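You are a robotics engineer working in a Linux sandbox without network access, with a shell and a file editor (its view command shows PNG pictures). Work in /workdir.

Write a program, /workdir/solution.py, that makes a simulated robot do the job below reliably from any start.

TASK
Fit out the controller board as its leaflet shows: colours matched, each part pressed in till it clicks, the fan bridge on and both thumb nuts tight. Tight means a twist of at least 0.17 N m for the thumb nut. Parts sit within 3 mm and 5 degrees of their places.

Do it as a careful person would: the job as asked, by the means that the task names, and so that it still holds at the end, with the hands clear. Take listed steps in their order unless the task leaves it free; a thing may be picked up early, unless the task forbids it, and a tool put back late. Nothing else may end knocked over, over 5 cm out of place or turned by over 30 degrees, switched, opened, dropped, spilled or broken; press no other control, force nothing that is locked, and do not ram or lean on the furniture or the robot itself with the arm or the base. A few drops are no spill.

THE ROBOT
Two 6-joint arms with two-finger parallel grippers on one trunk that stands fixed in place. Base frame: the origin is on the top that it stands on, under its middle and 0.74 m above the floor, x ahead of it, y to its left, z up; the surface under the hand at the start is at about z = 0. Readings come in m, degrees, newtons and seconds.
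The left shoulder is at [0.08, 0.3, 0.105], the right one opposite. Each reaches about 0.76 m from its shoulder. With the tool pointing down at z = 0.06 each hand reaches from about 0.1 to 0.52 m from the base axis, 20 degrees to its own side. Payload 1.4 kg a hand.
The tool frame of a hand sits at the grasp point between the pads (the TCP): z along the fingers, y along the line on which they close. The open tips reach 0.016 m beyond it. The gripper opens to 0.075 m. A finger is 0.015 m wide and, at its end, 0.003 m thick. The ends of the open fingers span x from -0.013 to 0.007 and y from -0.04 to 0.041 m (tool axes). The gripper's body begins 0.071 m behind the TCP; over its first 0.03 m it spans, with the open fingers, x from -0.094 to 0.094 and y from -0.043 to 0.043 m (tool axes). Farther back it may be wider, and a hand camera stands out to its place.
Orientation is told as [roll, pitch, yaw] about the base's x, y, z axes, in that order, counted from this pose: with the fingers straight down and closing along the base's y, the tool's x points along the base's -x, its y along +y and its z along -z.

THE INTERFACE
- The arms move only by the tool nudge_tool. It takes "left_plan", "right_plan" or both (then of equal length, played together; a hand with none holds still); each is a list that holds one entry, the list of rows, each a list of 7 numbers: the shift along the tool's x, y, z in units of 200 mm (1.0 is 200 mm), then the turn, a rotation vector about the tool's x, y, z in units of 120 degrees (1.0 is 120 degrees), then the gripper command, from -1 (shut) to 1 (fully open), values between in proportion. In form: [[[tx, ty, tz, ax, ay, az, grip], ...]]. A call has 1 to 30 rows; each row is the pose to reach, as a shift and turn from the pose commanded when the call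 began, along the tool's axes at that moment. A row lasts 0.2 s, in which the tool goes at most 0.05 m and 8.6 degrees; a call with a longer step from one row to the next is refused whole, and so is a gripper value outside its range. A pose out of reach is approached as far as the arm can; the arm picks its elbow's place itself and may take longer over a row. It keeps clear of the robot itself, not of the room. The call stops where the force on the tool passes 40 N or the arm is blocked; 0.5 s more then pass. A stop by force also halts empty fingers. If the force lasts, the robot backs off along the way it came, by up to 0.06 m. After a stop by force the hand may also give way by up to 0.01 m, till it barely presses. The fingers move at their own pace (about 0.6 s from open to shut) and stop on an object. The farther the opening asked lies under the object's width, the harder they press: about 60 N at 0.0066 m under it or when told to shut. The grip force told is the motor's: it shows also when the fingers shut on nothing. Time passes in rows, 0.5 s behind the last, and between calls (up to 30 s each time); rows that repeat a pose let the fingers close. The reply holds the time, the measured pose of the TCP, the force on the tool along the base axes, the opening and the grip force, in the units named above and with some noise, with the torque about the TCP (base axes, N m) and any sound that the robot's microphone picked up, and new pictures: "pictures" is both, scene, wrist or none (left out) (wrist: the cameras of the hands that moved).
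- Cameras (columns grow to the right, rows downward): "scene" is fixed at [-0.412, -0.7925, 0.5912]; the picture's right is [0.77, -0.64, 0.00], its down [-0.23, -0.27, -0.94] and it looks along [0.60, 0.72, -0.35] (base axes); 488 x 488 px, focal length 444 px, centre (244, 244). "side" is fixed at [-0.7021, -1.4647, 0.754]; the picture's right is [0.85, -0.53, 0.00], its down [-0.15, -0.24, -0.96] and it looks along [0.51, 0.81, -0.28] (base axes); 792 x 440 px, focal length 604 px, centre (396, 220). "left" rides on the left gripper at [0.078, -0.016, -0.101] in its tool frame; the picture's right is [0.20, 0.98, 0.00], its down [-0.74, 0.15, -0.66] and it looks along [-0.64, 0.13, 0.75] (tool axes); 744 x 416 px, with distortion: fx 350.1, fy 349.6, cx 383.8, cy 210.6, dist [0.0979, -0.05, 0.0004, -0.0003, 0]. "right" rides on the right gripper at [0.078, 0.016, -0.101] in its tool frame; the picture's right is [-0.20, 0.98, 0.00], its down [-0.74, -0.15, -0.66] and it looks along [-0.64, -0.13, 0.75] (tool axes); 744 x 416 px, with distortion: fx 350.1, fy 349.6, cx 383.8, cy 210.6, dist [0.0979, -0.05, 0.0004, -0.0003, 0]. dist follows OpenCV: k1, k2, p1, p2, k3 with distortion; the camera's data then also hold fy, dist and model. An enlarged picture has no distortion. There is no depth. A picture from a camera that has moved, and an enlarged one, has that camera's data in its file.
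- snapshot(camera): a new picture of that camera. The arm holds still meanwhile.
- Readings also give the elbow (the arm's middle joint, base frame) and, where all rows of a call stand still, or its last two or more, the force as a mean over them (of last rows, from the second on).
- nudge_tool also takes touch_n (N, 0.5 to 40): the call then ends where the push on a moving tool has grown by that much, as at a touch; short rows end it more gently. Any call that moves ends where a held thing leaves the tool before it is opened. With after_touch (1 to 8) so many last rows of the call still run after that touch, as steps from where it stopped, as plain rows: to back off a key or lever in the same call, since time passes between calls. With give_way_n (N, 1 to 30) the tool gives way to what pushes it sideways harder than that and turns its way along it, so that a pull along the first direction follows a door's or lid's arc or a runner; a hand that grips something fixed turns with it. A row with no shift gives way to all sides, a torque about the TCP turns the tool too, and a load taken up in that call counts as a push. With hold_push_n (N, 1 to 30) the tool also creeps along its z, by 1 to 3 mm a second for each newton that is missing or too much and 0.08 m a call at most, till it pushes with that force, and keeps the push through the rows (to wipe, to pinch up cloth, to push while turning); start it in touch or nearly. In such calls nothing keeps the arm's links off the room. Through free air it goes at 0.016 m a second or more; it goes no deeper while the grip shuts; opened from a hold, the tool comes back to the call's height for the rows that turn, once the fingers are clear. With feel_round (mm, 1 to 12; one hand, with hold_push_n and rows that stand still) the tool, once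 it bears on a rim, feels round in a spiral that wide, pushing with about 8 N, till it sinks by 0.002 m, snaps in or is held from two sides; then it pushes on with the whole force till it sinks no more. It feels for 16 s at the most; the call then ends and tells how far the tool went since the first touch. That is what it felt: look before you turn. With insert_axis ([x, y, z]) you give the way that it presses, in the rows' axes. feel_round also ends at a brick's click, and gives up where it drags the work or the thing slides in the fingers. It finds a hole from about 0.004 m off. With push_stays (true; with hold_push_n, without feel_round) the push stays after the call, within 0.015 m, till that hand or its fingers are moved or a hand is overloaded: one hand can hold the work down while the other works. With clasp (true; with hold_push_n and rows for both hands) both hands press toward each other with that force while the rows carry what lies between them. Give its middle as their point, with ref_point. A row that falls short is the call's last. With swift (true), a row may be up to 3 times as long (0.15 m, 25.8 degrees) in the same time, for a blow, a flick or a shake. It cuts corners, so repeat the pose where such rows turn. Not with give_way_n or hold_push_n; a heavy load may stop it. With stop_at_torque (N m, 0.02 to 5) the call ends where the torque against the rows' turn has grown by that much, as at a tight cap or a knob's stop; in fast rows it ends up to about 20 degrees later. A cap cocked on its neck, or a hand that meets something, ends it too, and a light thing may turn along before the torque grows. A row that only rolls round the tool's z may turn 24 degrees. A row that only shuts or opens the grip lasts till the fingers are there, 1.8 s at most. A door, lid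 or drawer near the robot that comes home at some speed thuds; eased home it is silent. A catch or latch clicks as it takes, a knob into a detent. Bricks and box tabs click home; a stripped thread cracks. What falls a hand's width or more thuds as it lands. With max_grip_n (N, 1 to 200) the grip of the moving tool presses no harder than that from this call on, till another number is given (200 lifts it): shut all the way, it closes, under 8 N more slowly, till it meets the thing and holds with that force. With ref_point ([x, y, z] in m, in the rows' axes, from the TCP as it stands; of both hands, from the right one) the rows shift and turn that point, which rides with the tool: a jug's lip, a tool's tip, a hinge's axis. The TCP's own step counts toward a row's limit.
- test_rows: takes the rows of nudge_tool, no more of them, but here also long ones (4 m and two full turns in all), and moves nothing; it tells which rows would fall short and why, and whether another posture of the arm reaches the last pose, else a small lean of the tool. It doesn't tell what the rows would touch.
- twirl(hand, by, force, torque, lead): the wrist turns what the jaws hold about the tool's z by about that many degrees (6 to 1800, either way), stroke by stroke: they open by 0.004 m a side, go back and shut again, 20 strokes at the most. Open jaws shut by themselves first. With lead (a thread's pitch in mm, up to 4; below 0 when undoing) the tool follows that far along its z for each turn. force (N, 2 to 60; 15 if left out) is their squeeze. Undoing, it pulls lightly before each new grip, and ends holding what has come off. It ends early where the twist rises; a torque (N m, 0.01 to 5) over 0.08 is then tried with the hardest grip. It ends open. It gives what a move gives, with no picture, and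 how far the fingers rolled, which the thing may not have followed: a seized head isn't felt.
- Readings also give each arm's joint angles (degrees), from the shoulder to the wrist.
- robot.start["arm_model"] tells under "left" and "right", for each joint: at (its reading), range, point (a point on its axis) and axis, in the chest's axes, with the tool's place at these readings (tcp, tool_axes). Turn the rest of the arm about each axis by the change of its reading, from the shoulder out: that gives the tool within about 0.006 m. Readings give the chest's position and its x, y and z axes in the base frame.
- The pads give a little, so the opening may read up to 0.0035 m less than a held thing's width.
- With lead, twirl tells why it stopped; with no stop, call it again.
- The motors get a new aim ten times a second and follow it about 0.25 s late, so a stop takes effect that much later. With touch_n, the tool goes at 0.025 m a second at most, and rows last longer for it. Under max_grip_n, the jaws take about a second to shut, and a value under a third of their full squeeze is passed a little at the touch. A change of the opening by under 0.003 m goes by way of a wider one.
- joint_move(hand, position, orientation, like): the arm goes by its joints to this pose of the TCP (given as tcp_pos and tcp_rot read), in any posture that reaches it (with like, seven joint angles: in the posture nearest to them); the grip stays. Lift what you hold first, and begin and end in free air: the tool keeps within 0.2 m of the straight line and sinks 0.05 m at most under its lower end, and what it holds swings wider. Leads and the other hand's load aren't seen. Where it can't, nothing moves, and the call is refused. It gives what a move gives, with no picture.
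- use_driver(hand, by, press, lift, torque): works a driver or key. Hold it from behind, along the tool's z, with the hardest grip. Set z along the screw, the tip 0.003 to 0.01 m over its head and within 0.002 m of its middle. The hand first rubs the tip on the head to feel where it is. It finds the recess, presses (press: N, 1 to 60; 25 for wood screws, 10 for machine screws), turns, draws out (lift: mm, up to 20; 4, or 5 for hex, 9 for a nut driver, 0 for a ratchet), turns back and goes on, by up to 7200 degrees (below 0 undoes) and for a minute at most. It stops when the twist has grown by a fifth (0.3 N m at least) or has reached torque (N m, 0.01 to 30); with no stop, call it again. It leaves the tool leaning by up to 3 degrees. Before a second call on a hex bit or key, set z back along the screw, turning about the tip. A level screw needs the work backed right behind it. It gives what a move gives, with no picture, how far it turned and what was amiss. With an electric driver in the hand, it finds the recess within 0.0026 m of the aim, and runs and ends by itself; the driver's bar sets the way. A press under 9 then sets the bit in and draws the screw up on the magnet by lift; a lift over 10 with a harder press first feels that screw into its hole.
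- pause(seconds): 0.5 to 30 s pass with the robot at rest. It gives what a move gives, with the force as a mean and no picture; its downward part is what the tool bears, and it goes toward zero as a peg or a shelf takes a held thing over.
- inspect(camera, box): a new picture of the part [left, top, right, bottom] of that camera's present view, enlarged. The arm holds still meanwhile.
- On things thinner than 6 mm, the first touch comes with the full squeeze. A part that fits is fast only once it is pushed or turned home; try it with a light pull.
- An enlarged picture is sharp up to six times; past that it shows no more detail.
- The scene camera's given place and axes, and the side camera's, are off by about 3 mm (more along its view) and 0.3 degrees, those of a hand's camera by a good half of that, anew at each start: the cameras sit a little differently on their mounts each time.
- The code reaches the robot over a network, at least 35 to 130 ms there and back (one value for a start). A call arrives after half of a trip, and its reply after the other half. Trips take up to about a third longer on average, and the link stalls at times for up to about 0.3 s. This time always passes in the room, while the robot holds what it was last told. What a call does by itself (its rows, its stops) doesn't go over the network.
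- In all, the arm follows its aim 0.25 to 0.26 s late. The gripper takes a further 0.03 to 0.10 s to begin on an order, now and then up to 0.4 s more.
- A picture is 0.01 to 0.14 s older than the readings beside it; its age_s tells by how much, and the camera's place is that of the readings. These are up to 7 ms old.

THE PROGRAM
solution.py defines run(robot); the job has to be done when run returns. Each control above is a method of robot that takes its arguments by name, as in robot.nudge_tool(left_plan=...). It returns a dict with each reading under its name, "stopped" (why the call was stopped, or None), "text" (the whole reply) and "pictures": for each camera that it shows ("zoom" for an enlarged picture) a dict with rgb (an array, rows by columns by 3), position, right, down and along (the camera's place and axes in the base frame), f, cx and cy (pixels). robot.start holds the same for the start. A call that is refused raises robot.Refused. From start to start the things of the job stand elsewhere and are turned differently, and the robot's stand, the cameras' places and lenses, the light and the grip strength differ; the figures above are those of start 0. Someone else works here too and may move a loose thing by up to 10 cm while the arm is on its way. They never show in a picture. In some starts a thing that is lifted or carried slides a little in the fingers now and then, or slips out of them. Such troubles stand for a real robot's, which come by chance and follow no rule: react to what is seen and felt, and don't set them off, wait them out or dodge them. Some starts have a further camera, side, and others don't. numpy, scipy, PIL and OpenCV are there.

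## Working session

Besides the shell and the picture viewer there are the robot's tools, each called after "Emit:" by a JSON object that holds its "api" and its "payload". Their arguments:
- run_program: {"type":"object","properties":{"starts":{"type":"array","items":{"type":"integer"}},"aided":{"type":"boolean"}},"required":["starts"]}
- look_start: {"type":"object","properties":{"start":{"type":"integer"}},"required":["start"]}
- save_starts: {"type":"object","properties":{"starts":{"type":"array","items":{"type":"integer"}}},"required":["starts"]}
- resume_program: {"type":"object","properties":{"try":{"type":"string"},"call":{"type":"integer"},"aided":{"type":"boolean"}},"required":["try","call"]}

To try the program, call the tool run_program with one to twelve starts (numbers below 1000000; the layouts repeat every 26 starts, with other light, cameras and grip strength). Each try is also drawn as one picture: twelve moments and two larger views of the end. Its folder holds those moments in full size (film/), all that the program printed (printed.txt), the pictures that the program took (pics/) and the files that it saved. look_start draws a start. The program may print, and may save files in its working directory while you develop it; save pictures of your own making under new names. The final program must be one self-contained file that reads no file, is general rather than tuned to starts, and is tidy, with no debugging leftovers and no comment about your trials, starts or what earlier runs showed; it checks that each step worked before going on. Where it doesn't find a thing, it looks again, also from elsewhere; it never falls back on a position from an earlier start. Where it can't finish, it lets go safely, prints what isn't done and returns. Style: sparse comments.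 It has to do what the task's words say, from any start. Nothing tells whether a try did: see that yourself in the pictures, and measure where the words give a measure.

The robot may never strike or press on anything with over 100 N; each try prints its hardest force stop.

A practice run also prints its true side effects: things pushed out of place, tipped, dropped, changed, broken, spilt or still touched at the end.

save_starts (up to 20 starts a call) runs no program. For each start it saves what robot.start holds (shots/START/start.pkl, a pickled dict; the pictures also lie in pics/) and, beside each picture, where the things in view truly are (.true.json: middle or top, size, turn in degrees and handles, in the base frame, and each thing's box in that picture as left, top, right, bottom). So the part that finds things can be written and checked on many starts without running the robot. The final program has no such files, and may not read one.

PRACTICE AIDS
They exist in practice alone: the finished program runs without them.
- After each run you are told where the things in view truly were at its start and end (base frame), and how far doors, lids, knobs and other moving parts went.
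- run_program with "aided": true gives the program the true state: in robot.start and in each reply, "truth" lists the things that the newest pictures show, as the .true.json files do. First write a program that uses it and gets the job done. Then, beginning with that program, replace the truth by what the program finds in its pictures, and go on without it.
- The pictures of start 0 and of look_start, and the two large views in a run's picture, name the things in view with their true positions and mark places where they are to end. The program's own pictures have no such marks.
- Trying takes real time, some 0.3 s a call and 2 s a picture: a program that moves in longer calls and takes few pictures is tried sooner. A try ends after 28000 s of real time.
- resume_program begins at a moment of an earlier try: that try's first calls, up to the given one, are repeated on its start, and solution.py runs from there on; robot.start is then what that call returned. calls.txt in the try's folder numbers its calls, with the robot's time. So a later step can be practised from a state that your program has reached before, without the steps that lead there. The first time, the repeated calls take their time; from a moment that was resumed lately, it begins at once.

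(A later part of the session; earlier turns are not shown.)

```bash
cd /workdir && cat src/i_plan.py
```

```text
# ---------------------------------------------------------------- planning grasps and ways

HOVER = 0.025
SLACK = 0.010
PINCH = 0.007
NARROW = 0.004
REGRASP = 3.0
PAD = np.array([[x, 0, z] for z in np.arange(15.25, 0, -1.5) for x in np.arange(5.5, -5 - 0.82 * (15 - z), -1.5)]) * MM
TIPS = np.array([[7, 0, 16], [-5, 0, 16], [-18, 0, 0]]) * MM
HEELS = np.array([[-98, 0, -52], [103, 0, -93]]) * MM
FINGER_BALLS = np.array([[-5, -5, -5, 15], [-10, -3, -16, 17], [-42, 10, -45, 13], [-80, 13, -70, 15], [-7, 9, -64, 18]])
BODY_BALLS = np.array([[82, -20, -102, 14], [-17, 15, -87, 26], [-17, -15, -87, 26], [-57, 0, -85, 35], [-44, 0, -150, 35]])
BALLS = np.vstack([FINGER_BALLS, FINGER_BALLS * [1, -1, 1, 1], BODY_BALLS]) * MM
BALL_SIDES = np.repeat([1, -1, 0], 5)
ROOMY = 0.02
Key = namedtuple("Key", "grip axis sign lean skew inset", defaults=(0, 0))
Grasp = namedtuple("Grasp", "key tool width opening cost landing rest")
Move = namedtuple("Move", "cost arm grasp source target final")


def hand_points():
    """Points on the gripper: each with the finger that it follows, and whether it lies near the tips."""
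    rows = [np.c_[points, np.full(len(points), side), np.full(len(points), fine)]
            for side in FINGERS for fine, points in ((1, Shape(finger_pieces(side, FINGER_ENDS)).skin(3.5)),
                                                     (0, Shape(finger_pieces(side, FINGER_ROOTS)).skin(11)))]
    rows += [np.pad(shape.skin(15), ((0, 0), (0, 2))) for shape in (PALM, CAMERA_CASE)]
    rows = np.float32(np.vstack(rows))
    rows[:, 2] += (rows[:, 2] > 0.014) * 0.0014
    return rows[:, :3], rows[:, 3], rows[:, 4] > 0


HAND, HAND_SIDES, HAND_FINE = hand_points()


def hand_at(tools, openings, which=slice(None)):
    spread = np.float32(np.multiply.outer(openings / 2 * np.ones(len(tools)), HAND_SIDES[which]))
    tools = np.float32(tools)
    return HAND[which] @ tools[:, :3, :3].transpose(0, 2, 1) + tools[:, None, :3, 3] + spread[..., None] * tools[:, None, :3, 1]


def lying(kind, turn):
    """The pose of a kind turned like this, with its lowest point on the table and its middle over the origin."""
    return frame(turn, -np.r_[(turn @ kind.shape.centre)[:2], (kind.shape.corners @ turn[2]).min()])


@functools.cache
def grasp_on(kind, grip, axis, sign, lean, tilts=(0, 0), lift=0):
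    """The best grasp at this lean in the part's frame, for a part tilted so when taken and when set down."""
    width, depth, low, high, x = kind.grips[grip]
    closing, across = sign * np.eye(3)[axis], np.eye(3)[1 - axis]
    along = rot(closing * lean * DEG) @ -Z
    turn = np.c_[cross(closing, along), closing, along]
    bottom = low if not any(tilts) else 0 if kind in (*HEAT_SINKS, NUT) else FOOT * MM
    middle, half = np.array([x, 0, (bottom + high) / 2]), np.array([width, depth, high - bottom]) / 2
    steps = np.array(list(itertools.product(np.arange(-15, 15.1, 1), np.arange(-15, 15.1, 0.5)))) * MM
    origins = middle - turn @ PAD.mean(0) + steps @ [across, Z]
    floors = [lying(kind, rot(closing * tilt * DEG)) for tilt in tilts]
    for floor, (points, least) in itertools.product(floors, ((TIPS, 1.3 * MM if any(tilts) else low + lift * MM), (HEELS, 4 * MM))):
        origins = origins[apply(floor, origins[:, None] + points @ turn.T)[..., 2].min(1) > least - 1e-6]
    pads = origins[:, None] + PAD @ turn.T - middle
    touching = (np.abs(pads) <= half).all(2)
    area = touching.sum(1) * 1.5 ** 2
    aside = np.abs((touching * (pads @ across)).sum(1)) / np.maximum(touching.sum(1), 1)
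    costs = np.abs(area - 130) / 130 + np.maximum(60 - area, 0) / 15 + aside / (4 * MM) + 0.04 * lift + 99 * (area < 28)
    if costs.min(initial=99) < 99:
        return Grasp(Key(grip, axis, sign, lean), frame(turn, origins[costs.argmin()]), 2 * half[axis], 2 * half[axis] + SLACK,
                     costs.min(), floors[1], lying(kind, rot(closing * 90 * round(tilts[1] / 90) * DEG)))


def flips(pose):
    """How many quarter turns the part is from upright."""
    return 1 - round(pose[2, 2])


def upright_grasps(kind):
    choices = itertools.product(range(len(kind.grips)), (0, 1), (1, -1), range(-40, 31, 10), [(0, 0)], (0, 2.5))
    return list(filter(None, (grasp_on(kind, *choice) for choice in choices)))


def pinch_on(kind, axis, sign, lean, skew, inset):
    """A fingertip grasp on the part's top, with one finger lower than the other by the skew."""
    width, depth, _, high, x = kind.grips[0]
    span, sine, cosine = (width, depth)[axis], abs(np.sin(skew * DEG)), np.cos(skew * DEG)
    drop = (PINCH + span * sine) / cosine
    gap = span * cosine + drop * sine
    closing = sign * np.eye(3)[axis]
    along = rot(closing * lean * DEG) @ -Z
    turn = rot(cross(closing, Z) * skew * DEG) @ np.c_[cross(closing, along), closing, along]
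    tips = [x, 0, high - drop] + np.sign(skew) * (turn[:, 1] * gap - closing * span) / 2 + unit(along * [1, 1, 0]) * inset * MM
    topples, level = span < 0.015 and high > 0.025, lying(kind, np.eye(3))
    return Grasp(Key(0, axis, sign, lean, skew, inset), frame(turn, tips - turn[:, 2] * 0.016), span, gap + SLACK,
                 1.2 - inset / 10 + abs(skew) / 20 * (4 if topples else 1), level, level)


def pinches(kind):
    """The grasps that keep the hand's body farthest from things; they serve only to move a part."""
    choices = itertools.product((0, 1), (1, -1), range(-45, 36, 10), range(-30, 31, 10), (3, -1))
    return [pinch_on(kind, *choice) for choice in choices]


def pokes(kind):
    """Poses of the nearly shut fingertips just over the middle of the part's top."""
    found = []
    for yaw, lean in itertools.product(range(0, 360, 30), range(-40, 31, 10)):
        turn = rot(Z * yaw * DEG) @ DOWN @ rot(Y * lean * DEG)
        tip = np.array([np.clip(1 - 60 * turn[2, 0], -5, 7), 0, 17]) * MM
        tool = frame(turn, Z * kind.shape.corners[:, 2].max() - turn @ tip)
        found.append(Grasp(None, tool, 0, NARROW, abs(lean) / 40, None, None))
    return found


def headroom(kind, pose, tool):
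    """How far the tool must rise for its fingers to be clear above the part."""
    return max(HOVER, apply(pose, kind.shape.corners)[:, 2].max() - apply(tool, TIPS)[:, 2].min() + 0.014)


def righting_grasps(kind, pose):
    """The grasps that turn a tipped part a quarter turn toward upright, or only move it."""
    found = []
    for axis, sign in itertools.product((0, 1), (1, -1)):
        closing = sign * np.eye(3)[axis]
        if abs(pose[2, :3] @ closing) < 0.45:
            tilt = -5 * round(np.arctan2(cross(Z, pose[2, :3]) @ closing, pose[2, 2]) / (5 * DEG))
            foot = kind.shape.pieces[0].corners[:, 1 - axis].max()
            spare = min(5 * round(np.arctan2(foot, kind.shape.centre[2]) / (11 * DEG)), 15)
            ends = [(tilt, spare * np.sign(tilt))] if abs(tilt) < 125 else [(side * abs(tilt), side * 100) for side in (-1, 1)]
            found += [grasp_on(kind, 0, axis, sign, lean - start, (start, int(end))) for start, end in ends
                      for lean in range(-45, 41, 5) if -56 < lean - start + end < 46]
            found += [grasp_on(kind, 0, axis, sign, lean - tilt, (tilt, tilt)) for lean in range(-40, 31, 10)]
    return list(filter(None, found))


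def body_clearance(arm, joints, openings):
    """How much nearer to itself the robot would let the hand come."""
    def from_line(start, end):
        along, offsets = (end - start)[..., None, :], points - start[..., None, :]
        share = np.clip((offsets * along).sum(-1) / (along ** 2).sum(-1), 0, 1)
        return np.linalg.norm(offsets - share[..., None] * along, axis=2)

    pivots, _, tools = links(joints)
    sides = np.multiply.outer(openings / 2 * np.ones(len(tools)), BALL_SIDES)[..., None] * Y
    points = (BALLS[:, :3] * [1, arm.sign, 1] + sides) @ tools[:, :3, :3].transpose(0, 2, 1) + tools[:, None, :3, 3]
    mast, other = MAST - arm.foot[:3, 3], -0.6 * arm.sign * Y
    rooms = [from_line(pivots[:, 1], pivots[:, 2]) - 0.047, from_line(mast, mast + Z) - 0.075, from_line(other, other + Z) - 0.075]
    rooms += [np.linalg.norm(np.maximum(np.abs(points - foot) - [0.012, 0.079, 0.053], 0), axis=2) - 0.028 for foot in (0, other)]
    return (np.min(rooms, 0) - BALLS[:, 3]).min(1)


class Ground:
    """The heights of everything on the table, widened by several margins."""

    def __init__(self, clutter, bodies):
        known = body_heights(bodies)
        sure, most = np.maximum(known, np.minimum(clutter, 0.015 + clutter / 2)), np.maximum(known, clutter)
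        self.sure = np.array([sure, widened(sure, 1), widened(sure, 3)])
        self.most = np.array([widened(most, 3), widened(most, 6)])

    def costs(self, arm, tools, openings, hover=HOVER):
        """What speaks against each tool pose, come to from above; infinite where it is out of reach."""
        shape, tools = tools.shape[:-2], tools.reshape(-1, 4, 4)
        openings, costs = np.broadcast_to(openings, shape).ravel(), np.full(len(tools), np.inf)
        steep = np.flatnonzero(tools[:, 2, 2] < -0.5)
        joints = arm.joints_for(np.array([tools[steep], shifted(tools[steep], Z * hover)]))
        margins = np.minimum(joints - JOINT_RANGE[0], JOINT_RANGE[1] - joints).min(0)
        margins[:, 2] = np.minimum(margins[:, 2], (joints[..., 2].min(0) - 22 * DEG) / 2)
        margins = margins.min(1)
        usable = np.flatnonzero(margins > 3 * DEG)
        for batch in np.array_split(usable, len(usable) // 500 + 1) if len(usable) else ():
            points = hand_at(tools[steep[batch]], openings[steep[batch]])
            cells, heights, coarse = map_cells(points), points[..., 2], np.int8(~HAND_FINE)
            hit, graze, near = (np.maximum(depth, 0).max(1) / MM for depth in (
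                self.sure[(coarse, *cells)] - heights, self.sure[(coarse + 1, *cells)] - heights + 0.5 * MM,
                self.most[(coarse, *cells)] - heights + 5 * MM * coarse))
            crowding = np.maximum(ROOMY - body_clearance(arm, joints[0, batch], openings[steep[batch]]), 0) / ROOMY
            costs[steep[batch]] = (
                np.minimum(hit, 2) * 4 + np.minimum(hit, 30) * 0.5 + np.minimum(graze, 6) * 0.5 + np.minimum(near, 25) * 0.05
                + 4 * crowding ** 3 + np.maximum(1 - margins[batch] / (12 * DEG), 0) + 2 * (1 + tools[steep[batch], 2, 2])
                + np.where((heights.min(1) < 0.5 * MM) | (crowding > 1.3), np.inf, 0))
        return costs.reshape(shape)

    def clearings(self, kind, start, end, count):
        """Level frames on free spots of the table along the way, in all turns, with a cost for each spot."""
        spots = level_grid(np.array([0.12, -0.54, 0]), 0.01, (40, 109)).reshape(-1, 3)
        room = ndimage.distance_transform_edt(self.most[0] == 0)[map_cells(spots)] * CELL - 0.4 * kind.shape.radius
        reach = np.hypot(spots[:, 0] - 0.06, np.abs(spots[:, 1]) - 0.3)
        costs = (sum(np.linalg.norm(spots[:, :2] - pose[:2, 3], axis=1) for pose in (start, end)) * 2
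                 + 12 * np.maximum(0.06 - room, 0) + 8 * np.maximum(np.abs(reach - 0.32) - 0.1, 0))
        costs[room < min(0.6 * kind.shape.radius + 0.008, 0.02)] = np.inf
        frames, found = [], []
        while len(frames) < count and np.isfinite(costs.min()):
            spot = spots[costs.argmin()]
            frames.append([frame(rot(Z * yaw * DEG), spot) for yaw in range(0, 360, 20)])
            found.append(costs.min())
            costs[np.linalg.norm(spots - spot, axis=1) < 0.055] = np.inf
        return np.reshape(frames, (-1, 18, 4, 4)), np.array(found)[:, None] - min(found, default=0)

    def landing_costs(self, arm, kind, places, tool, opening):
        """What speaks against setting a part, held with this tool pose in its frame, down at each place."""
        points = kind.shape.skin(12) @ np.swapaxes(places[..., :3, :3], -1, -2) + places[..., None, :3, 3]
        return self.costs(arm, places @ tool, opening) + np.where(self.most[(0, *map_cells(points))].max(-1) > 0, np.inf, 0)

    def plan(self, arms, kind, pose, goal, banned):
        """The first moves of the ways to bring a part to its goal, by way of the table if need be; the cheapest first."""
        def rated(grasps, poses):
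            tools, openings = np.array([grasp.tool for grasp in grasps]), np.array([grasp.opening for grasp in grasps])
            return [(arm, grasp, costs) for arm in arms
                    for grasp, costs in zip(grasps, self.costs(arm, poses @ tools[:, None], openings[:, None]))]

        def picks(grasps):
            found = [Move(costs.min() + grasp.cost, arm, grasp, sources[costs.argmin()], None, False)
                     for arm, grasp, costs in rated(grasps, sources)]
            return [move._replace(cost=np.inf) if (move.arm, move.grasp.key) in banned else move for move in found]

        def cheapest(moves, count):
            return sorted((move for move in moves if np.isfinite(move.cost)), key=lambda move: move.cost)[:count]

        sources, goals, plain = pose @ kind.turns if upright(pose) else pose[None], goal @ kind.turns, upright_grasps(kind)
        puts = []
        for arm, grasp, costs in rated(plain, goals):
            if kind is NUT:
                strokes = np.cumprod([np.roll(costs, k) < 6 for k in range(1, 13)], 0).sum(0)
                costs = costs + (6 / (strokes + 0.5) if grasp.key.lean == 0 else np.inf)
            puts.append(Move(costs.min() + (min(grasp.key.lean, 0) / 30) ** 2, arm, grasp, None, goals[costs.argmin()], True))
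        firsts = picks(plain if upright(pose) else righting_grasps(kind, pose) or plain)
        moves = cheapest([put._replace(cost=pick.cost + put.cost, source=pick.source)
                          for pick, put in zip(firsts, puts) if upright(pose)], 12)
        if moves and moves[0].cost < REGRASP + 1:
            return moves
        if upright(pose) and min(move.cost for move in firsts) > 2:
            firsts += picks(pinches(kind))
        lasts = []
        for arm in arms:
            ranked = cheapest([put._replace(cost=put.cost + put.grasp.cost) for put in puts if put.arm is arm], 64)
            lasts += ranked[:4] + ranked[4::6]
        spots, detours = self.clearings(kind, pose, goal, 24)
        onward = {}
        for left in range(3 if len(spots) else 0):
            for move in cheapest([move for move in firsts if flips(move.grasp.rest) == left], 24):
                rest, places = move.grasp.rest, spots @ move.grasp.landing
                key = tuple(rest[2].round(3))
                if key not in onward:
                    nexts = [Move(2 * REGRASP * left + grasp.cost, arm, grasp, None, None, False)
                             for grasp in righting_grasps(kind, rest) if flips(grasp.rest) < left for arm in arms] if left else lasts
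                    onward[key] = functools.reduce(np.minimum, (
                        then.cost + self.costs(then.arm, spots @ rest @ then.grasp.tool, then.grasp.opening) for then in nexts), np.inf)
                costs = self.landing_costs(move.arm, kind, places, move.grasp.tool, move.grasp.opening) + detours + onward[key]
                moves.append(move._replace(cost=move.cost + costs.min() + REGRASP, target=places.reshape(-1, 4, 4)[costs.argmin()]))
        return cheapest(moves, 30)

    def route(self, arm, start, end, opening, load=np.zeros((0, 3))):
        """Joint angles that lead from start to end, lifted over what is in the way."""
        def along(stations):
            return np.vstack([np.linspace(a, b, int(np.abs(b - a).max() / (5 * DEG)) + 2) for a, b in zip(stations, stations[1:])])

        def turned(joints, limit):
            return np.r_[arm.sign * max(arm.sign * joints[0], -limit * DEG), UNFOLDED, joints[5]]

        def room_on(path):
            room = body_clearance(arm, path, opening)
            return min(room.min() + 0.002, ROOMY, room[0], room[-1])

        ways = [[]] + [[turned(start, limit), turned(end, limit)] for limit in (140, 60, 30)]
        ways += [[np.r_[way[0][0], start[1:]], *way, np.r_[way[1][0], end[1:]]] for way in ways[2:]]
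        path = max((along([start, *way, end]) for way in ways), key=room_on)
        lifts = np.arange(0, 0.125, 0.015)
        raised = arm.joints_for(np.array([shifted(arm.pose_at(path), Z * lift) for lift in lifts]), 20 * DEG)
        raised = np.clip(raised, JOINT_RANGE[0] + DEG, JOINT_RANGE[1] - DEG)
        raised[0] = path
        tools = arm.pose_at(raised.reshape(-1, 6))
        points = np.hstack([hand_at(tools, opening, slice(None, None, 2)), load @ tools[:, :3, :3].transpose(0, 2, 1) + tools[:, None, :3, 3]])
        room = (points[..., 2] - self.most[(1, *map_cells(points))]).min(1).reshape(len(lifts), -1)
        spare = np.minimum(body_clearance(arm, raised.reshape(-1, 6), opening), ROOMY).reshape(len(lifts), -1)
        highest = np.cumprod(spare > spare[0] - 0.004, 0).sum(0) - 1
        levels = np.minimum(ndimage.maximum_filter1d(np.minimum(room, 0.012).argmax(0), 5), highest)
        rise, sink = raised[1:levels[0] + 1, 0], raised[levels[-1]::-1, -1]
        return [*rise, *rise[-1:], *raised[levels, np.arange(len(path))][1:], *sink]

    def outlooks(self, arm, point, distances):
        """Joint angles from which the camera sees the point clear of the fingers, with their costs; nearer is better."""
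        turns = [rot(Z * yaw * DEG) @ DOWN @ rot(Y * lean * DEG) for yaw in range(0, 360, 20) for lean in range(-50, 31, 10)]
        tools = np.array([frame(turn, point - turn @ [0.01, 0, distance]) for turn in turns for distance in distances])
        costs = self.costs(arm, shifted(tools, -0.02 * Z), 0.03) + 0.6 * (np.arange(len(tools)) % len(distances))
        order = np.argsort(costs)[:np.count_nonzero(costs < 3.5)]
        return arm.joints_for(tools[order]), costs[order]
```

```bash
cd /workdir && cat src/j_look.py
```

```text
# ---------------------------------------------------------------- keeping track of the bench

PARKED = (-40, -10, 90, 85, 90, 0)
SURVEY = ([(turn, 0, 90, 85, 130, -100) for turn in (-20, 15, 50, 80)]
          + [(turn, 0, 90, 85, 50, 100) for turn in (30, 0, -30, -60)])
SPANS = (4, 3, 2, 1, 0.6)


class Seat:
    """A place on the board for a kind of part, and how deep its socket is, given in mm."""

    def __init__(self, kind, x, y, z=0.0, depth=RIM, needs=None):
        self.kind, self.pose, self.depth, self.needs = kind, frame(place=np.array([x, y, z]) * MM), depth * MM, needs


DRIVER_SEATS = [Seat(kind, x, 44) for kind, x in zip(DRIVERS, COLUMNS)]
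PART_SEATS = [
    *DRIVER_SEATS,
    *(Seat(kind, x, 49, 17.9, 3.9, below) for kind, x, below in zip(HEAT_SINKS, COLUMNS, DRIVER_SEATS)),
    *(Seat(TERMINAL, x, -52) for x in COLUMNS),
    Seat(RELAY, -4, -8), Seat(PROCESSOR, -66, -8),
    *(Seat(kind, x, -8) for kind, x in zip(FUSES, FUSE_COLUMNS)),
]
BRIDGE_SEAT = Seat(BRIDGE, 0, 44, STANDOFF, STUD)
TOP_SEATS = [BRIDGE_SEAT, *(Seat(NUT, x, y, STANDOFF + STUD - 2.3, 2.3, BRIDGE_SEAT) for x, y in STUD_PLACES)]


class Failed(Exception):
    """A step did not work out."""


class Part:
    """A loose part, with the grasps that have failed on it where it lies."""

    def __init__(self, match):
        self.kind, self.pose, self.merit = match.kind, match.pose, match.merit
        self.banned = set()

    @property
    def middle(self):
        return apply(self.pose, self.kind.shape.centre)


class Bench:
    """Knows where the board, the parts and everything else stand, and moves the arms among them."""

    def __init__(self, robot):
        self.arms = [Arm(robot, side) for side in ("left", "right")]
        self.parts, self.filled, self.refuted, self.assembly = [], [], [], BOARD.shape
        self.clutter = np.zeros(MAP.shape[:2], np.float32)
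        self.calibration = self.working = None

    @property
    def board(self):
        return self.calibration.board

    def bodies(self, without=None):
        return ([(self.assembly, self.board)] + [(ARM_FOOT, arm.foot) for arm in self.arms]
                + [(part.kind.shape, part.pose) for part in self.parts if part is not without])

    def ground(self, without=None):
        return Ground(self.clutter, self.bodies(without))

    def mark_fitted(self, part, seat, turn):
        """Counts the part as one with the board."""
        self.parts.remove(part)
        self.filled.append(seat)
        self.assembly = Shape(self.assembly.pieces + [piece.placed(seat.pose @ turn) for piece in part.kind.shape.pieces], 2.0)

    def call_up(self, arm):
        """Parks the other arm, so that this one can work."""
        if self.working is not arm:
            self.park()
        self.working = arm

    def travel(self, arm, joints, hold=None, settle=True):
        """Moves over everything to these joint angles."""
        self.call_up(arm)
        load = apply(hold.pose, hold.part.kind.shape.skin(6)) if hold else np.zeros((0, 3))
        route = self.ground(hold and hold.part).route(arm, arm.joints, joints, max(arm.gap, arm.opening), load)
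        try:
            arm.play(route + (arm.settling(joints) if settle else [joints]), pace=0.04 if hold else 0.048)
        except Halted:
            if not hold or hold.kept():
                passed = route[:np.abs(np.array(route) - arm.joints).max(1).argmin()]
                with contextlib.suppress(Halted):
                    arm.play(passed[:-5:-1])
            raise

    def park(self):
        if self.working:
            self.travel(self.working, self.working.posture(PARKED), settle=False)
            self.working.adrift, self.working = True, None

    def sweep(self):
        """Pictures of the whole table from high above."""
        self.park()
        shots = []
        for arm in self.arms:
            arm.opening = NARROW
            for posture in SURVEY:
                with contextlib.suppress(Halted):
                    arm.play([arm.posture(posture)] * 2, pace=0.048)
                    shots.append(arm.snapshot())
            arm.play([arm.posture(PARKED)], pace=0.048)
            arm.adrift = True
        return shots

    def look_at_board(self, arm, count):
        """Pictures of the board from postures as unlike each other as can be."""
        options, _ = self.ground().outlooks(arm, self.board[:3, 3], (0.13, 0.2, 0.3))
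        options = options[arm.pose_at(options)[:, 2, 3] > 0.12]
        chosen, shots = [arm.posture(posture) for posture in SURVEY], []
        for _ in range(count if len(options) else 0):
            unlikeness = np.linalg.norm((options[:, None] - chosen) * [1, 2, 2, 1, 1, 0.5], axis=2).min(1)
            chosen.append(options[unlikeness.argmax()])
        for joints in sorted(chosen[len(SURVEY):], key=lambda joints: joints[5]):
            with contextlib.suppress(Halted):
                self.travel(arm, joints, settle=False)
                shots.append(arm.snapshot())
        return shots

    def take_stock(self, shots, trusted=0.0):
        """Finds the loose parts, but for those known with this merit, and whatever else stands on the table."""
        views = [shot.view() for shot in shots]
        wanted = [seat.kind for seat in PART_SEATS + TOP_SEATS if seat not in self.filled]
        self.parts = [part for part in self.parts if part.merit > trusted]
        for part in self.parts:
            wanted.remove(part.kind)
        self.parts += map(Part, survey_parts(views, wanted, self.board, self.bodies(), self.refuted))
        self.clutter = clutter_heights(views, self.bodies())
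        dev("stock", [(p.kind.name, round(float(p.merit), 2), round(float(p.pose[2, 2]), 2)) for p in self.parts if p.merit < .6 or p.pose[2, 2] < .999], len(self.parts))  #dev

    def prepare(self):
        """Finds the board, calibrates the arms on it and takes stock."""
        for arm in self.arms:
            arm.play([np.r_[arm.joints[0], arm.posture(PARKED)[1:5], arm.joints[5]]])
        for _ in range(2):
            shots = self.sweep()
            for arm in self.arms:
                arm.gains = balance([shot for shot in shots if shot.arm is arm])
                arm.mount_error += measure_mount(arm.first_shot)
                arm.grip(0.02)
                arm.mount_error += measure_mount(arm.zoom(arm.pose[:3, 3], 0.03)) * Y
            board = locate_board(shots)
            if board is not None:
                break
        else:
            raise Failed("the board was not found")
        self.calibration = Calibration(self.arms, board)
        self.calibration.take(shots)
        self.clutter = clutter_heights([shot.view() for shot in shots], self.bodies())
        closer = [shot for arm in self.arms for shot in self.look_at_board(arm, 5)]
        self.calibration.take(closer)
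        self.calibration.take(shots + closer)
        dev_calibration(self)  #dev
        self.take_stock(shots + closer)

    def examine(self, arm, part, follow=False):
        """Places the part anew by an enlarged picture, first by following its edges if so told; tells whether it was there."""
        kind = part.kind
        shot = arm.snapshot() if kind is BRIDGE else arm.zoom(part.middle, kind.shape.radius + 0.012)
        view, others = shot.view(), shot.gripper() + self.bodies(part)
        if follow:
            fit = Fit([view], kind.shape, part.pose, RESTING, others, SPANS)
            dev("follow", dev_show(view, [fit], "fo"), fit.quality, step_between(part.pose, fit.pose) / POSE_UNITS)  #dev
            if fit.quality > 0.7:
                part.pose = above_table(kind, fit.pose, view)
                return True
        match = recognise([view], kind, part.middle, kind.rests[:1], others)
        if not match or match.merit < 0.8 or not upright(part.pose):
            match = recognise([view], kind, part.middle, kind.rests, others, part.pose)
        dev_examine(shot, part, match, others)  #dev
        if not match or match.merit < 0.5:
            self.refuted.append((kind, part.middle))
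            return False
        part.pose = min(match.pose @ kind.turns, key=lambda pose: np.linalg.norm(step_between(part.pose, pose)[3:]))
        part.merit = match.merit
        return True

    def overlook(self, point, distances, skip=0):
        """Brings a camera over the point, from another side for each one skipped; gives its arm."""
        ground = self.ground()
        options = [(cost + 0.3 * np.abs(joints - arm.joints).max() + 0.5 * (arm is not self.working), arm, joints)
                   for arm in self.arms for joints, cost in zip(*ground.outlooks(arm, point, distances))]
        for _ in range(skip + 1):
            if not options:
                raise Failed("there is no way to look at it")
            _, arm, joints = min(options, key=lambda option: option[0])
            options = [option for option in options if option[1] is not arm or np.abs(option[2] - joints).max() > 50 * DEG]
        arm.opening = NARROW
        self.travel(arm, joints, settle=False)
        return arm

    def search(self, part):
        """Looks round the place where a part was last; gives it up if it isn't there."""
        shots = []
        for skip in range(3):
            with contextlib.suppress(Failed, Halted):
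                shots.append(self.overlook(part.middle * [1, 1, 0], (0.19, 0.25), skip).snapshot())
                views = [shot.view() for shot in shots]
                for match in survey_parts(views, [part.kind], self.board, self.bodies(part), self.refuted):
                    dev("found again", match.middle / MM, match.merit, match.pose[2, 2])  #dev
                    if match.merit > 0.55 - 0.05 * skip:
                        part.pose, part.merit, part.banned = match.pose, min(match.merit, 0.59), set()
                        return
        self.parts.remove(part)
```

```bash
cd /workdir && cat src/k_job.py
```

```text
# ---------------------------------------------------------------- fitting the parts

HELD = (0.0012, 0.0005, 0.0012, 0.01, 0.035, 0.015)
SLID = (0.0012, 0.0005, 0.003, 0.01, 0.12, 0.015)
SIGHT_BIAS = 0.0007
HOPS = np.array([[0, 0], [1.7, 0], [-1.7, 0], [0, 1.4], [0, -1.4]]) * MM
ARM_FLEX = 0.19 * MM
TIGHT = 0.31


class Hold:
    """A part in a hand, with its pose in the tool's frame."""

    def __init__(self, arm, part, grasp, pose):
        self.arm, self.part, self.grasp, self.pose, self.width = arm, part, grasp, pose, grasp.width

    @property
    def place(self):
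        return self.arm.pose @ self.pose

    def kept(self):
        return self.arm.gap > self.width - 0.005

    def joints_for(self, place):
        joints = self.arm.joints_for(place @ inv(self.pose))
        if joints[2] < 23 * DEG or (joints < JOINT_RANGE[0]).any() or (joints > JOINT_RANGE[1]).any():
            raise Failed("its place is out of reach")
        return joints


class Job(Bench):
    def __init__(self, robot):
        super().__init__(robot)
        self.hold = None

    def choose(self, part, seat):
        """The cheapest next move for the part that keeps the robot clear of itself."""
        ground = self.ground(part)
        for _ in range(3):
            for move in ground.plan(self.arms, part.kind, part.pose, self.board @ seat.pose, part.banned):
                arm, tools = move.arm, shifted(np.array([move.source, move.target]) @ move.grasp.tool, -0.003 * X)
                self.call_up(arm)
                arm.opening = move.grasp.opening
                ends = zip(arm.joints_for(shifted(tools, Z * HOVER)), arm.joints_for(tools))
                if all(body_clearance(arm, joints[None], arm.opening) > ROOMY
                       or arm.allows(ground.route(arm, arm.joints, above, arm.opening) + [joints]) for above, joints in ends):
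                    return move
                part.banned.add((arm, move.grasp.key))
                dev("  refused", arm.side, move.grasp.key, round(move.cost, 1))  #dev
        raise Failed("there is no way to grasp it")

    def approach(self, part, seat):
        """Hovers over the part until its place and the plan for it hold; gives the move."""
        present = part.merit > 0.6 and upright(part.pose) or self.examine(self.overlook(part.middle, (0.08, 0.13, 0.18)), part)
        for _ in range(4):
            if not present:
                self.search(part)
                raise Failed("it is not where it was")
            move = self.choose(part, seat)
            dev("plan", part.kind.name, move.arm.side, move.grasp.key, "final", move.final, "cost", round(move.cost, 1))  #dev
            arm, part.pose = move.arm, move.source
            with self.trying(part, move):
                self.travel(arm, self.above(part, move))
            present = self.examine(arm, part, follow=not upright(part.pose))
            change = step_between(move.source, part.pose)
            near = np.linalg.norm(change[:3]) < 0.006 and np.linalg.norm(change[3:]) < 12 * DEG
            if present and near and self.ground(part).costs(arm, part.pose @ move.grasp.tool, arm.opening) < move.cost + 3:
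                return move
        raise Failed("its place stays unclear")

    @staticmethod
    def above(part, move):
        tool = part.pose @ move.grasp.tool
        return move.arm.joints_for(shifted(tool, Z * headroom(part.kind, part.pose, tool)), 10 * DEG)

    @contextlib.contextmanager
    def trying(self, part, move):
        """Rules a grasp out if it goes wrong."""
        try:
            yield
        except (Failed, Halted):
            part.banned.add((move.arm, move.grasp.key))
            raise

    def pick(self, part, move):
        arm, grasp = move.arm, move.grasp
        tool, above = part.pose @ grasp.tool, self.above(part, move)
        with self.trying(part, move):
            miss = arm.home_in([above] + arm.line(arm.pose_at(above), shifted(tool, Z * 0.003)), arm.joints_for(tool))
            if np.linalg.norm((miss + 0.7 * MM * Z) * [0.85, 0.85, 1]) > 0.0037:
                raise Failed("the fingers met something")
            arm.grip(0)
            dev("picked", miss / MM, "gap", arm.gap, "w", grasp.width)  #dev
            if not grasp.width - 0.004 < arm.gap < grasp.opening - SLACK + 0.002:
                raise Failed("the grasp missed")
        shift = (arm.pose[:3, 3] - tool[:3, 3]) @ tool[:3, :3] * [1, 0, 1]
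        if grasp.key.skew and arm.gap + MM < (grasp.width + grasp.opening - SLACK) / 2:
            grasp = pinch_on(part.kind, *grasp.key._replace(skew=0)[1:])
        self.hold = Hold(arm, part, grasp, shifted(inv(grasp.tool), -shift))
        arm.play(arm.line(tool, shifted(tool, Z * HOVER)))

    def release(self):
        """Lets go where the hand is and draws it up."""
        arm, hold, self.hold = self.working, self.hold, None
        lift = headroom(hold.part.kind, hold.place, arm.pose) if hold else 1.5 * HOVER
        if arm.opening == 0:
            arm.play([arm.joints], pace=0.05)
            arm.grip(min(arm.gap + 0.008, WIDE_OPEN))
        with contextlib.suppress(Halted):
            arm.play(arm.line(arm.pose, shifted(arm.pose, Z * lift)))

    def carry(self, place):
        hold = self.hold
        self.travel(hold.arm, hold.joints_for(place), hold)
        if not hold.kept():
            raise Failed("it slipped out")

    def sight(self):
        """Corrects the held part's pose by a picture; gives the board's pose as that picture shows it."""
        hold = self.hold
        arm, kind = hold.arm, hold.part.kind
        middle = apply(hold.place, kind.shape.centre * [1, 1, 0.5])
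        shot = arm.snapshot() if kind is BRIDGE else arm.zoom(middle, kind.shape.radius + 0.016)
        view, tool, gripper = shot.view(), shot.tool(), shot.gripper(hold.width)

        others, guess, pivot = gripper + self.bodies(hold.part), tool @ hold.pose, apply(tool, [0, 0, 0.01])
        axes = lever(guess[:3, 3] - pivot) @ np.kron(np.eye(2), tool[:3, :3])
        fit = Fit([view], kind.shape, guess, HELD, others, SPANS, axes)
        if fit.quality < 0.55:
            slides = [stepped(guess, axes @ [0, 0, slide * MM, 0, turn * DEG, 0]) for turn in (-14, 0, 14) for slide in (0, 4, 8)]
            rival = max((Fit([view], kind.shape, guess, SLID, others, SPANS, axes, start) for start in slides),
                        key=lambda fit: fit.quality)
            dev("  rival", round(fit.quality, 2), round(rival.quality, 2))  #dev
            fit = rival if rival.quality > 1.5 * fit.quality + 0.05 else fit
        host = Fit([view], self.assembly, self.board, (0.003, 0.003, 0.0015, 0.004, 0.004, 0.01),
                   gripper + [(kind.shape, fit.pose)], SPANS)
        dev_sight(self, shot, view, tool, hold.pose, fit, host)  #dev
        hold.pose = inv(tool) @ fit.pose
        return shifted(host.pose, SIGHT_BIAS * unit(middle - view.pose[:3, 3])) if host.count > 40 else self.board

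    def set_down(self, place):
        hold = self.hold
        plain = upright(hold.part.pose) and not hold.grasp.key.skew
        self.carry(shifted(place, Z * 0.008))
        if not hold.grasp.key.skew:
            self.sight()
        joints = hold.joints_for(place)
        hold.arm.play(hold.arm.settling(joints, 0.5) + [hold.arm.pushing(joints, -2 * Z)] * 2)
        hold.part.pose, hold.part.banned = place @ inv(hold.grasp.landing) @ hold.grasp.rest, set()
        hold.part.merit *= plain
        self.release()

    def put_back(self):
        """Sets the held part down on the nearest clear spot."""
        hold = self.hold
        ground, kind = self.ground(hold.part), hold.part.kind
        spots, detours = ground.clearings(kind, hold.place, hold.place, 24)
        places = spots @ hold.grasp.landing
        costs = ground.landing_costs(hold.arm, kind, places, inv(hold.pose), hold.grasp.opening) + detours
        self.set_down(places.reshape(-1, 4, 4)[costs.argmin()] if np.isfinite(costs).any() else hold.part.pose)

    def enter(self, place, depth, attempt):
        """Lowers the held part into its place with a small circling."""
        hold = self.hold
        swing = (2.0 if attempt else 1.5) * MM
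        twist = 0.7 * MM * min(attempt, 2) / max(hold.part.kind.shape.radius, 0.04)
        heights = np.r_[np.linspace(depth + 1.5 * MM, depth - 2.5 * MM, 12), np.linspace(depth - 3.5 * MM, -2 * MM, 4)]
        shares = np.r_[np.ones(12), np.linspace(1, 0, 4)]
        steps = [np.array([share * swing * np.cos(2.4 * k), share * swing * np.sin(2.4 * k), height, 0, 0, share * twist * np.sin(k)])
                 for k, (height, share) in enumerate(zip(heights, shares))]
        hold.arm.play(hold.arm.settling(hold.joints_for(shifted(place, Z * (depth + 2.5 * MM))))[:-1]
                      + [hold.joints_for(stepped(place, step)) for step in steps])
        dev("entered", step_between(place, hold.place) / POSE_UNITS, hold.arm.reply[hold.arm.side + "_ft_force"], "snap" in hold.arm.reply["text"])  #dev

    def press(self, place, depth, clicks):
        """Pushes the held part down, harder and harder while it is in its socket; tells whether it clicked."""
        arm = self.hold.arm
        joints = arm.joints
        with contextlib.suppress(Halted):
            for force in (9, 19, 25, 32):
                if arm.clicks > clicks:
                    break
                arm.play([arm.pushing(joints, -Z * force)] * 2)
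                dev("  press", force, step_between(place, self.hold.place)[:3] / MM, arm.reply[arm.side + "_ft_force"], [l for l in arm.reply["text"].split("\n") if "heard" in l])  #dev
                off = (self.hold.place - place)[:3, 3]
                if force < 15 and np.linalg.norm(off[:2]) > 5 * MM or off[2] > depth - (force - 3) * ARM_FLEX:
                    break
        return arm.clicks > clicks

    def lies_home(self, seat, turn):
        """Tells by a picture whether the held part is down all over."""
        arm = self.hold.arm
        arm.play([arm.pushing(arm.joints, -2 * Z)] * 2)
        place, corners = self.sight() @ seat.pose @ turn, seat.kind.shape.corners
        dev("  home", step_between(place, self.hold.place) / POSE_UNITS)  #dev
        return np.abs(apply(self.hold.place, corners) - apply(place, corners)).max() < 0.0038

    def roll(self, tool, middle):
        """Joint angles along the free clockwise roll of the tool round the upright line through the middle."""
        hold = self.hold
        turns = np.array([frame(rot(Z * turn * DEG)) for turn in range(240, -241, -5)])
        tools = shifted(turns @ shifted(tool, -middle), middle)
        free = np.flatnonzero(self.ground(hold.part).costs(hold.arm, tools, hold.width + SLACK, 0.002) < 6)
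        if not len(free):
            raise Failed("there is no room to turn it")
        runs = np.split(free, np.flatnonzero(np.diff(free) > 1) + 1)
        return list(hold.arm.joints_for(tools[min(runs, key=lambda run: np.abs(run - 48).min())]))

    def catch_thread(self):
        """Gives the held nut its first turn under a light push; tells by a light pull whether it holds."""
        arm = self.hold.arm
        arm.play([arm.pushing(arm.joints, -4 * Z)] * 2)
        stroke = [arm.joints] + [joints for joints in self.roll(arm.pose, self.hold.place[:3, 3]) if joints[5] > arm.joints[5]]
        arm.play([arm.pushing(joints, -3 * Z) for joints in stroke[:25]])
        low, joints = arm.pose[2, 3], arm.joints
        arm.play([arm.pushing(joints, 5.5 * Z)] * 3)
        dev("  pull", len(stroke), (arm.pose[2, 3] - low) / MM)  #dev
        caught = arm.pose[2, 3] - low < 0.0033
        if caught:
            arm.play([joints])
        return caught

    def tighten(self):
        """Runs the nut down stroke by stroke, then twists it until the wrist feels it tight."""
        arm, width = self.hold.arm, self.hold.width
        middle = np.r_[self.hold.place[:2, 3], self.board[2, 3] + (STANDOFF + 2.4 + 6.5 + 16) * MM]
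        tool = frame(rot(Z * (yaw_of(arm.pose) + np.pi)) @ DOWN, middle) @ frame(place=0.002 * X)
        stroke, idle, snug, firm = self.roll(tool, middle), [0.08], 0, 0
        for _ in range(830 // max(len(stroke) - 1, 6)):
            arm.play([arm.joints])
            arm.grip(width + 0.008)
            arm.home_in([joints for joints in stroke[:0:-3] if joints[5] < arm.joints[5]], stroke[0])
            arm.grip(0)
            if not self.hold.kept():
                raise Failed("the nut is gone")
            ahead = stroke[1:]
            while ahead:
                rows, ahead = (ahead[:1] * 3, ahead[1:]) if snug else (ahead[:24], ahead[24:])
                try:
                    arm.play(rows, **({} if snug else {"stop_at_torque": 0.22}))
                except Halted:
                    snug = 8
                    dev("  stop", arm.reply["stopped"][:60], (arm.pose[:3, 3] - middle) / MM)  #dev
                    break
                dev("  twist", len(rows), arm.twist, np.median(idle), (arm.pose[:3, 3] - middle) / MM)  #dev
                twist = arm.twist - np.median(idle)
                firm = firm + 1 if twist > 0.7 * TIGHT else 0
                if twist > TIGHT or firm > 2:
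                    return
                if twist > 0.1:
                    snug = 3
                else:
                    snug = max(snug - 1, 0)
                    idle.append(arm.twist)
        raise Failed("the nut does not get tight")

    def insert(self, seat, target):
        hold, turn = self.hold, inv(self.board @ seat.pose) @ target
        for attempt, hop in enumerate(HOPS):
            self.carry(shifted(target, Z * (seat.depth + (0.018 if seat.kind in HEAT_SINKS else 0.005))))
            across = unit(hold.arm.pose[:3, 1] * [1, 1, 0])
            place = shifted(self.sight() @ seat.pose @ turn, hop @ [cross(across, Z), across])
            clicks = hold.arm.clicks
            self.enter(place, seat.depth, attempt)
            if seat.kind is NUT:
                done = self.catch_thread()
            elif seat.kind is BRIDGE:
                done = self.lies_home(seat, turn)
            else:
                done = self.press(place, seat.depth, clicks)
            if not hold.kept():
                raise Failed("it slipped out")
            if done:
                break
            hold.arm.play(hold.arm.line(hold.arm.pose, shifted(hold.arm.pose, Z * (seat.depth + 0.004))))
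        else:
            raise Failed("it does not go in")
        try:
            if seat.kind is NUT:
                self.tighten()
        finally:
            self.mark_fitted(hold.part, seat, turn)
            self.release()

    def reach_over(self, grasps, place):
        """Brings a hand over the best of these grasps on a fitted part; gives the arm and the tool's pose."""
        tools, openings = place @ np.array([grasp.tool for grasp in grasps]), np.array([grasp.opening for grasp in grasps])
        ground, options = self.ground(), []
        for arm in self.arms:
            efforts = 0.1 * np.abs(arm.joints_for(tools) - arm.joints).max(1) + (arm is not self.working)
            costs = ground.costs(arm, shifted(tools, 0.002 * Z), openings) + efforts
            options += [(cost + grasp.cost, arm, grasp) for cost, grasp in zip(costs, grasps)]
        cost, arm, grasp = min(options, key=lambda option: option[0])
        if cost > 10:
            raise Failed("there is no room to press it")
        self.call_up(arm)
        arm.opening, tool = grasp.opening, place @ grasp.tool
        self.travel(arm, arm.joints_for(shifted(tool, Z * 1.4 * HOVER), 10 * DEG), settle=False)
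        return arm, tool

    def press_again(self, seat):
        """Presses on a fitted part, gripping its sides if another covers it; tells whether it clicked."""
        covered = any(other.needs is seat for other in self.filled)
        arm, tool = self.reach_over(upright_grasps(seat.kind) if covered else pokes(seat.kind), self.board @ seat.pose)
        clicks = arm.clicks
        try:
            arm.home_in(arm.line(shifted(tool, Z * 1.4 * HOVER), shifted(tool, Z * 0.003)), arm.joints_for(tool))
            if covered:
                arm.grip(0)
            joints = arm.joints
            for force in (8,) if seat.kind in HEAT_SINKS else (8, 15, 23):
                if arm.clicks == clicks:
                    arm.play([arm.pushing(joints, -Z * force)] * 2)
            dev("AGAIN", seat.kind.name, arm.side, arm.clicks > clicks)  #dev
        finally:
            self.release()
        return arm.clicks > clicks

    def secure(self):
        """Presses home again what may have come loose where a catch let go; tells whether all then stayed quiet."""
        for _ in range(6):
            pops = {tuple((pop.spot[:2] / 0.03).round()): pop for arm in self.arms for pop in arm.pops}
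            for arm in self.arms:
                arm.pops.clear()
            for spot, explained in pops.values():
                distances = {seat: np.linalg.norm((apply(self.board, seat.pose[:3, 3]) - spot)[:2])
                             for seat in PART_SEATS if seat in self.filled}
                for seat in sorted(distances, key=lambda seat: distances[seat] > 0.016):
                    if distances[seat] < (0.016 if explained else 0.055):
                        with contextlib.suppress(Failed, Halted):
                            explained |= self.press_again(seat)
        return not any(arm.pops for arm in self.arms)

    def recover(self):
        """Leaves the hand empty and clear; sets down a part that hangs by its top, and finds one that fell."""
        hold = self.hold
        if hold and not hold.kept() and hold.arm.gap > NARROW:
            hold.width, hold.pose = hold.arm.gap, shifted(hold.pose, 0.008 * Z)
        for _ in range(2):
            if self.hold and self.hold.kept():
                with contextlib.suppress(Failed, Halted):
                    self.put_back()
        lost = self.hold and self.hold.part
        if lost:
            lost.pose, lost.merit = hold.place, 0
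        if self.working and (lost or self.working.pose[2, 3] < 0.07):
            with contextlib.suppress(Halted):
                self.release()
        if lost:
            self.search(lost)

    def fill(self, seat):
        """Gets a part into the seat; gives None, or why that did not work."""
        if seat.needs not in (None, *self.filled):
            return f"the {seat.needs.kind.name} is missing"
        sweeps, trouble = 0, "it was not found"
        for _ in range(10):
            loose = [part for part in self.parts if part.kind is seat.kind]
            try:
                if loose:
                    part = min(loose, key=lambda part: (len(part.banned), part.middle @ self.board[:3, 0]))
                    move = self.approach(part, seat)
                    self.pick(part, move)
                    if move.final:
                        return self.insert(seat, move.target)
                    self.set_down(move.target)
                elif sweeps < 2:
                    sweeps += 1
                    self.take_stock(self.sweep(), 0.45 * sweeps)
            except (Failed, Halted) as error:
                dev("TROUBLE", seat.kind.name, repr(error))  #dev
                trouble = str(error)
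                self.recover()
                if seat in self.filled:
                    break
        return trouble


def run(robot):
    job = Job(robot)
    try:
        job.prepare()
    except (Failed, Halted) as error:
        print(f"Nothing is fitted: {error}.")
        return
    troubles = {}
    for seat in 2 * PART_SEATS + 2 * TOP_SEATS:
        if seat not in job.filled:
            dev_checkpoint(job, SEATS.index(seat))  #dev
            troubles[seat] = job.fill(seat)
            if not job.secure():
                troubles[seat] = "it or a neighbour keeps springing out of its catch"
    for seat, trouble in troubles.items():
        if trouble:
            print(f"Not done: {seat.kind.name} ({trouble}).")
    with contextlib.suppress(Halted):
        job.park()
```

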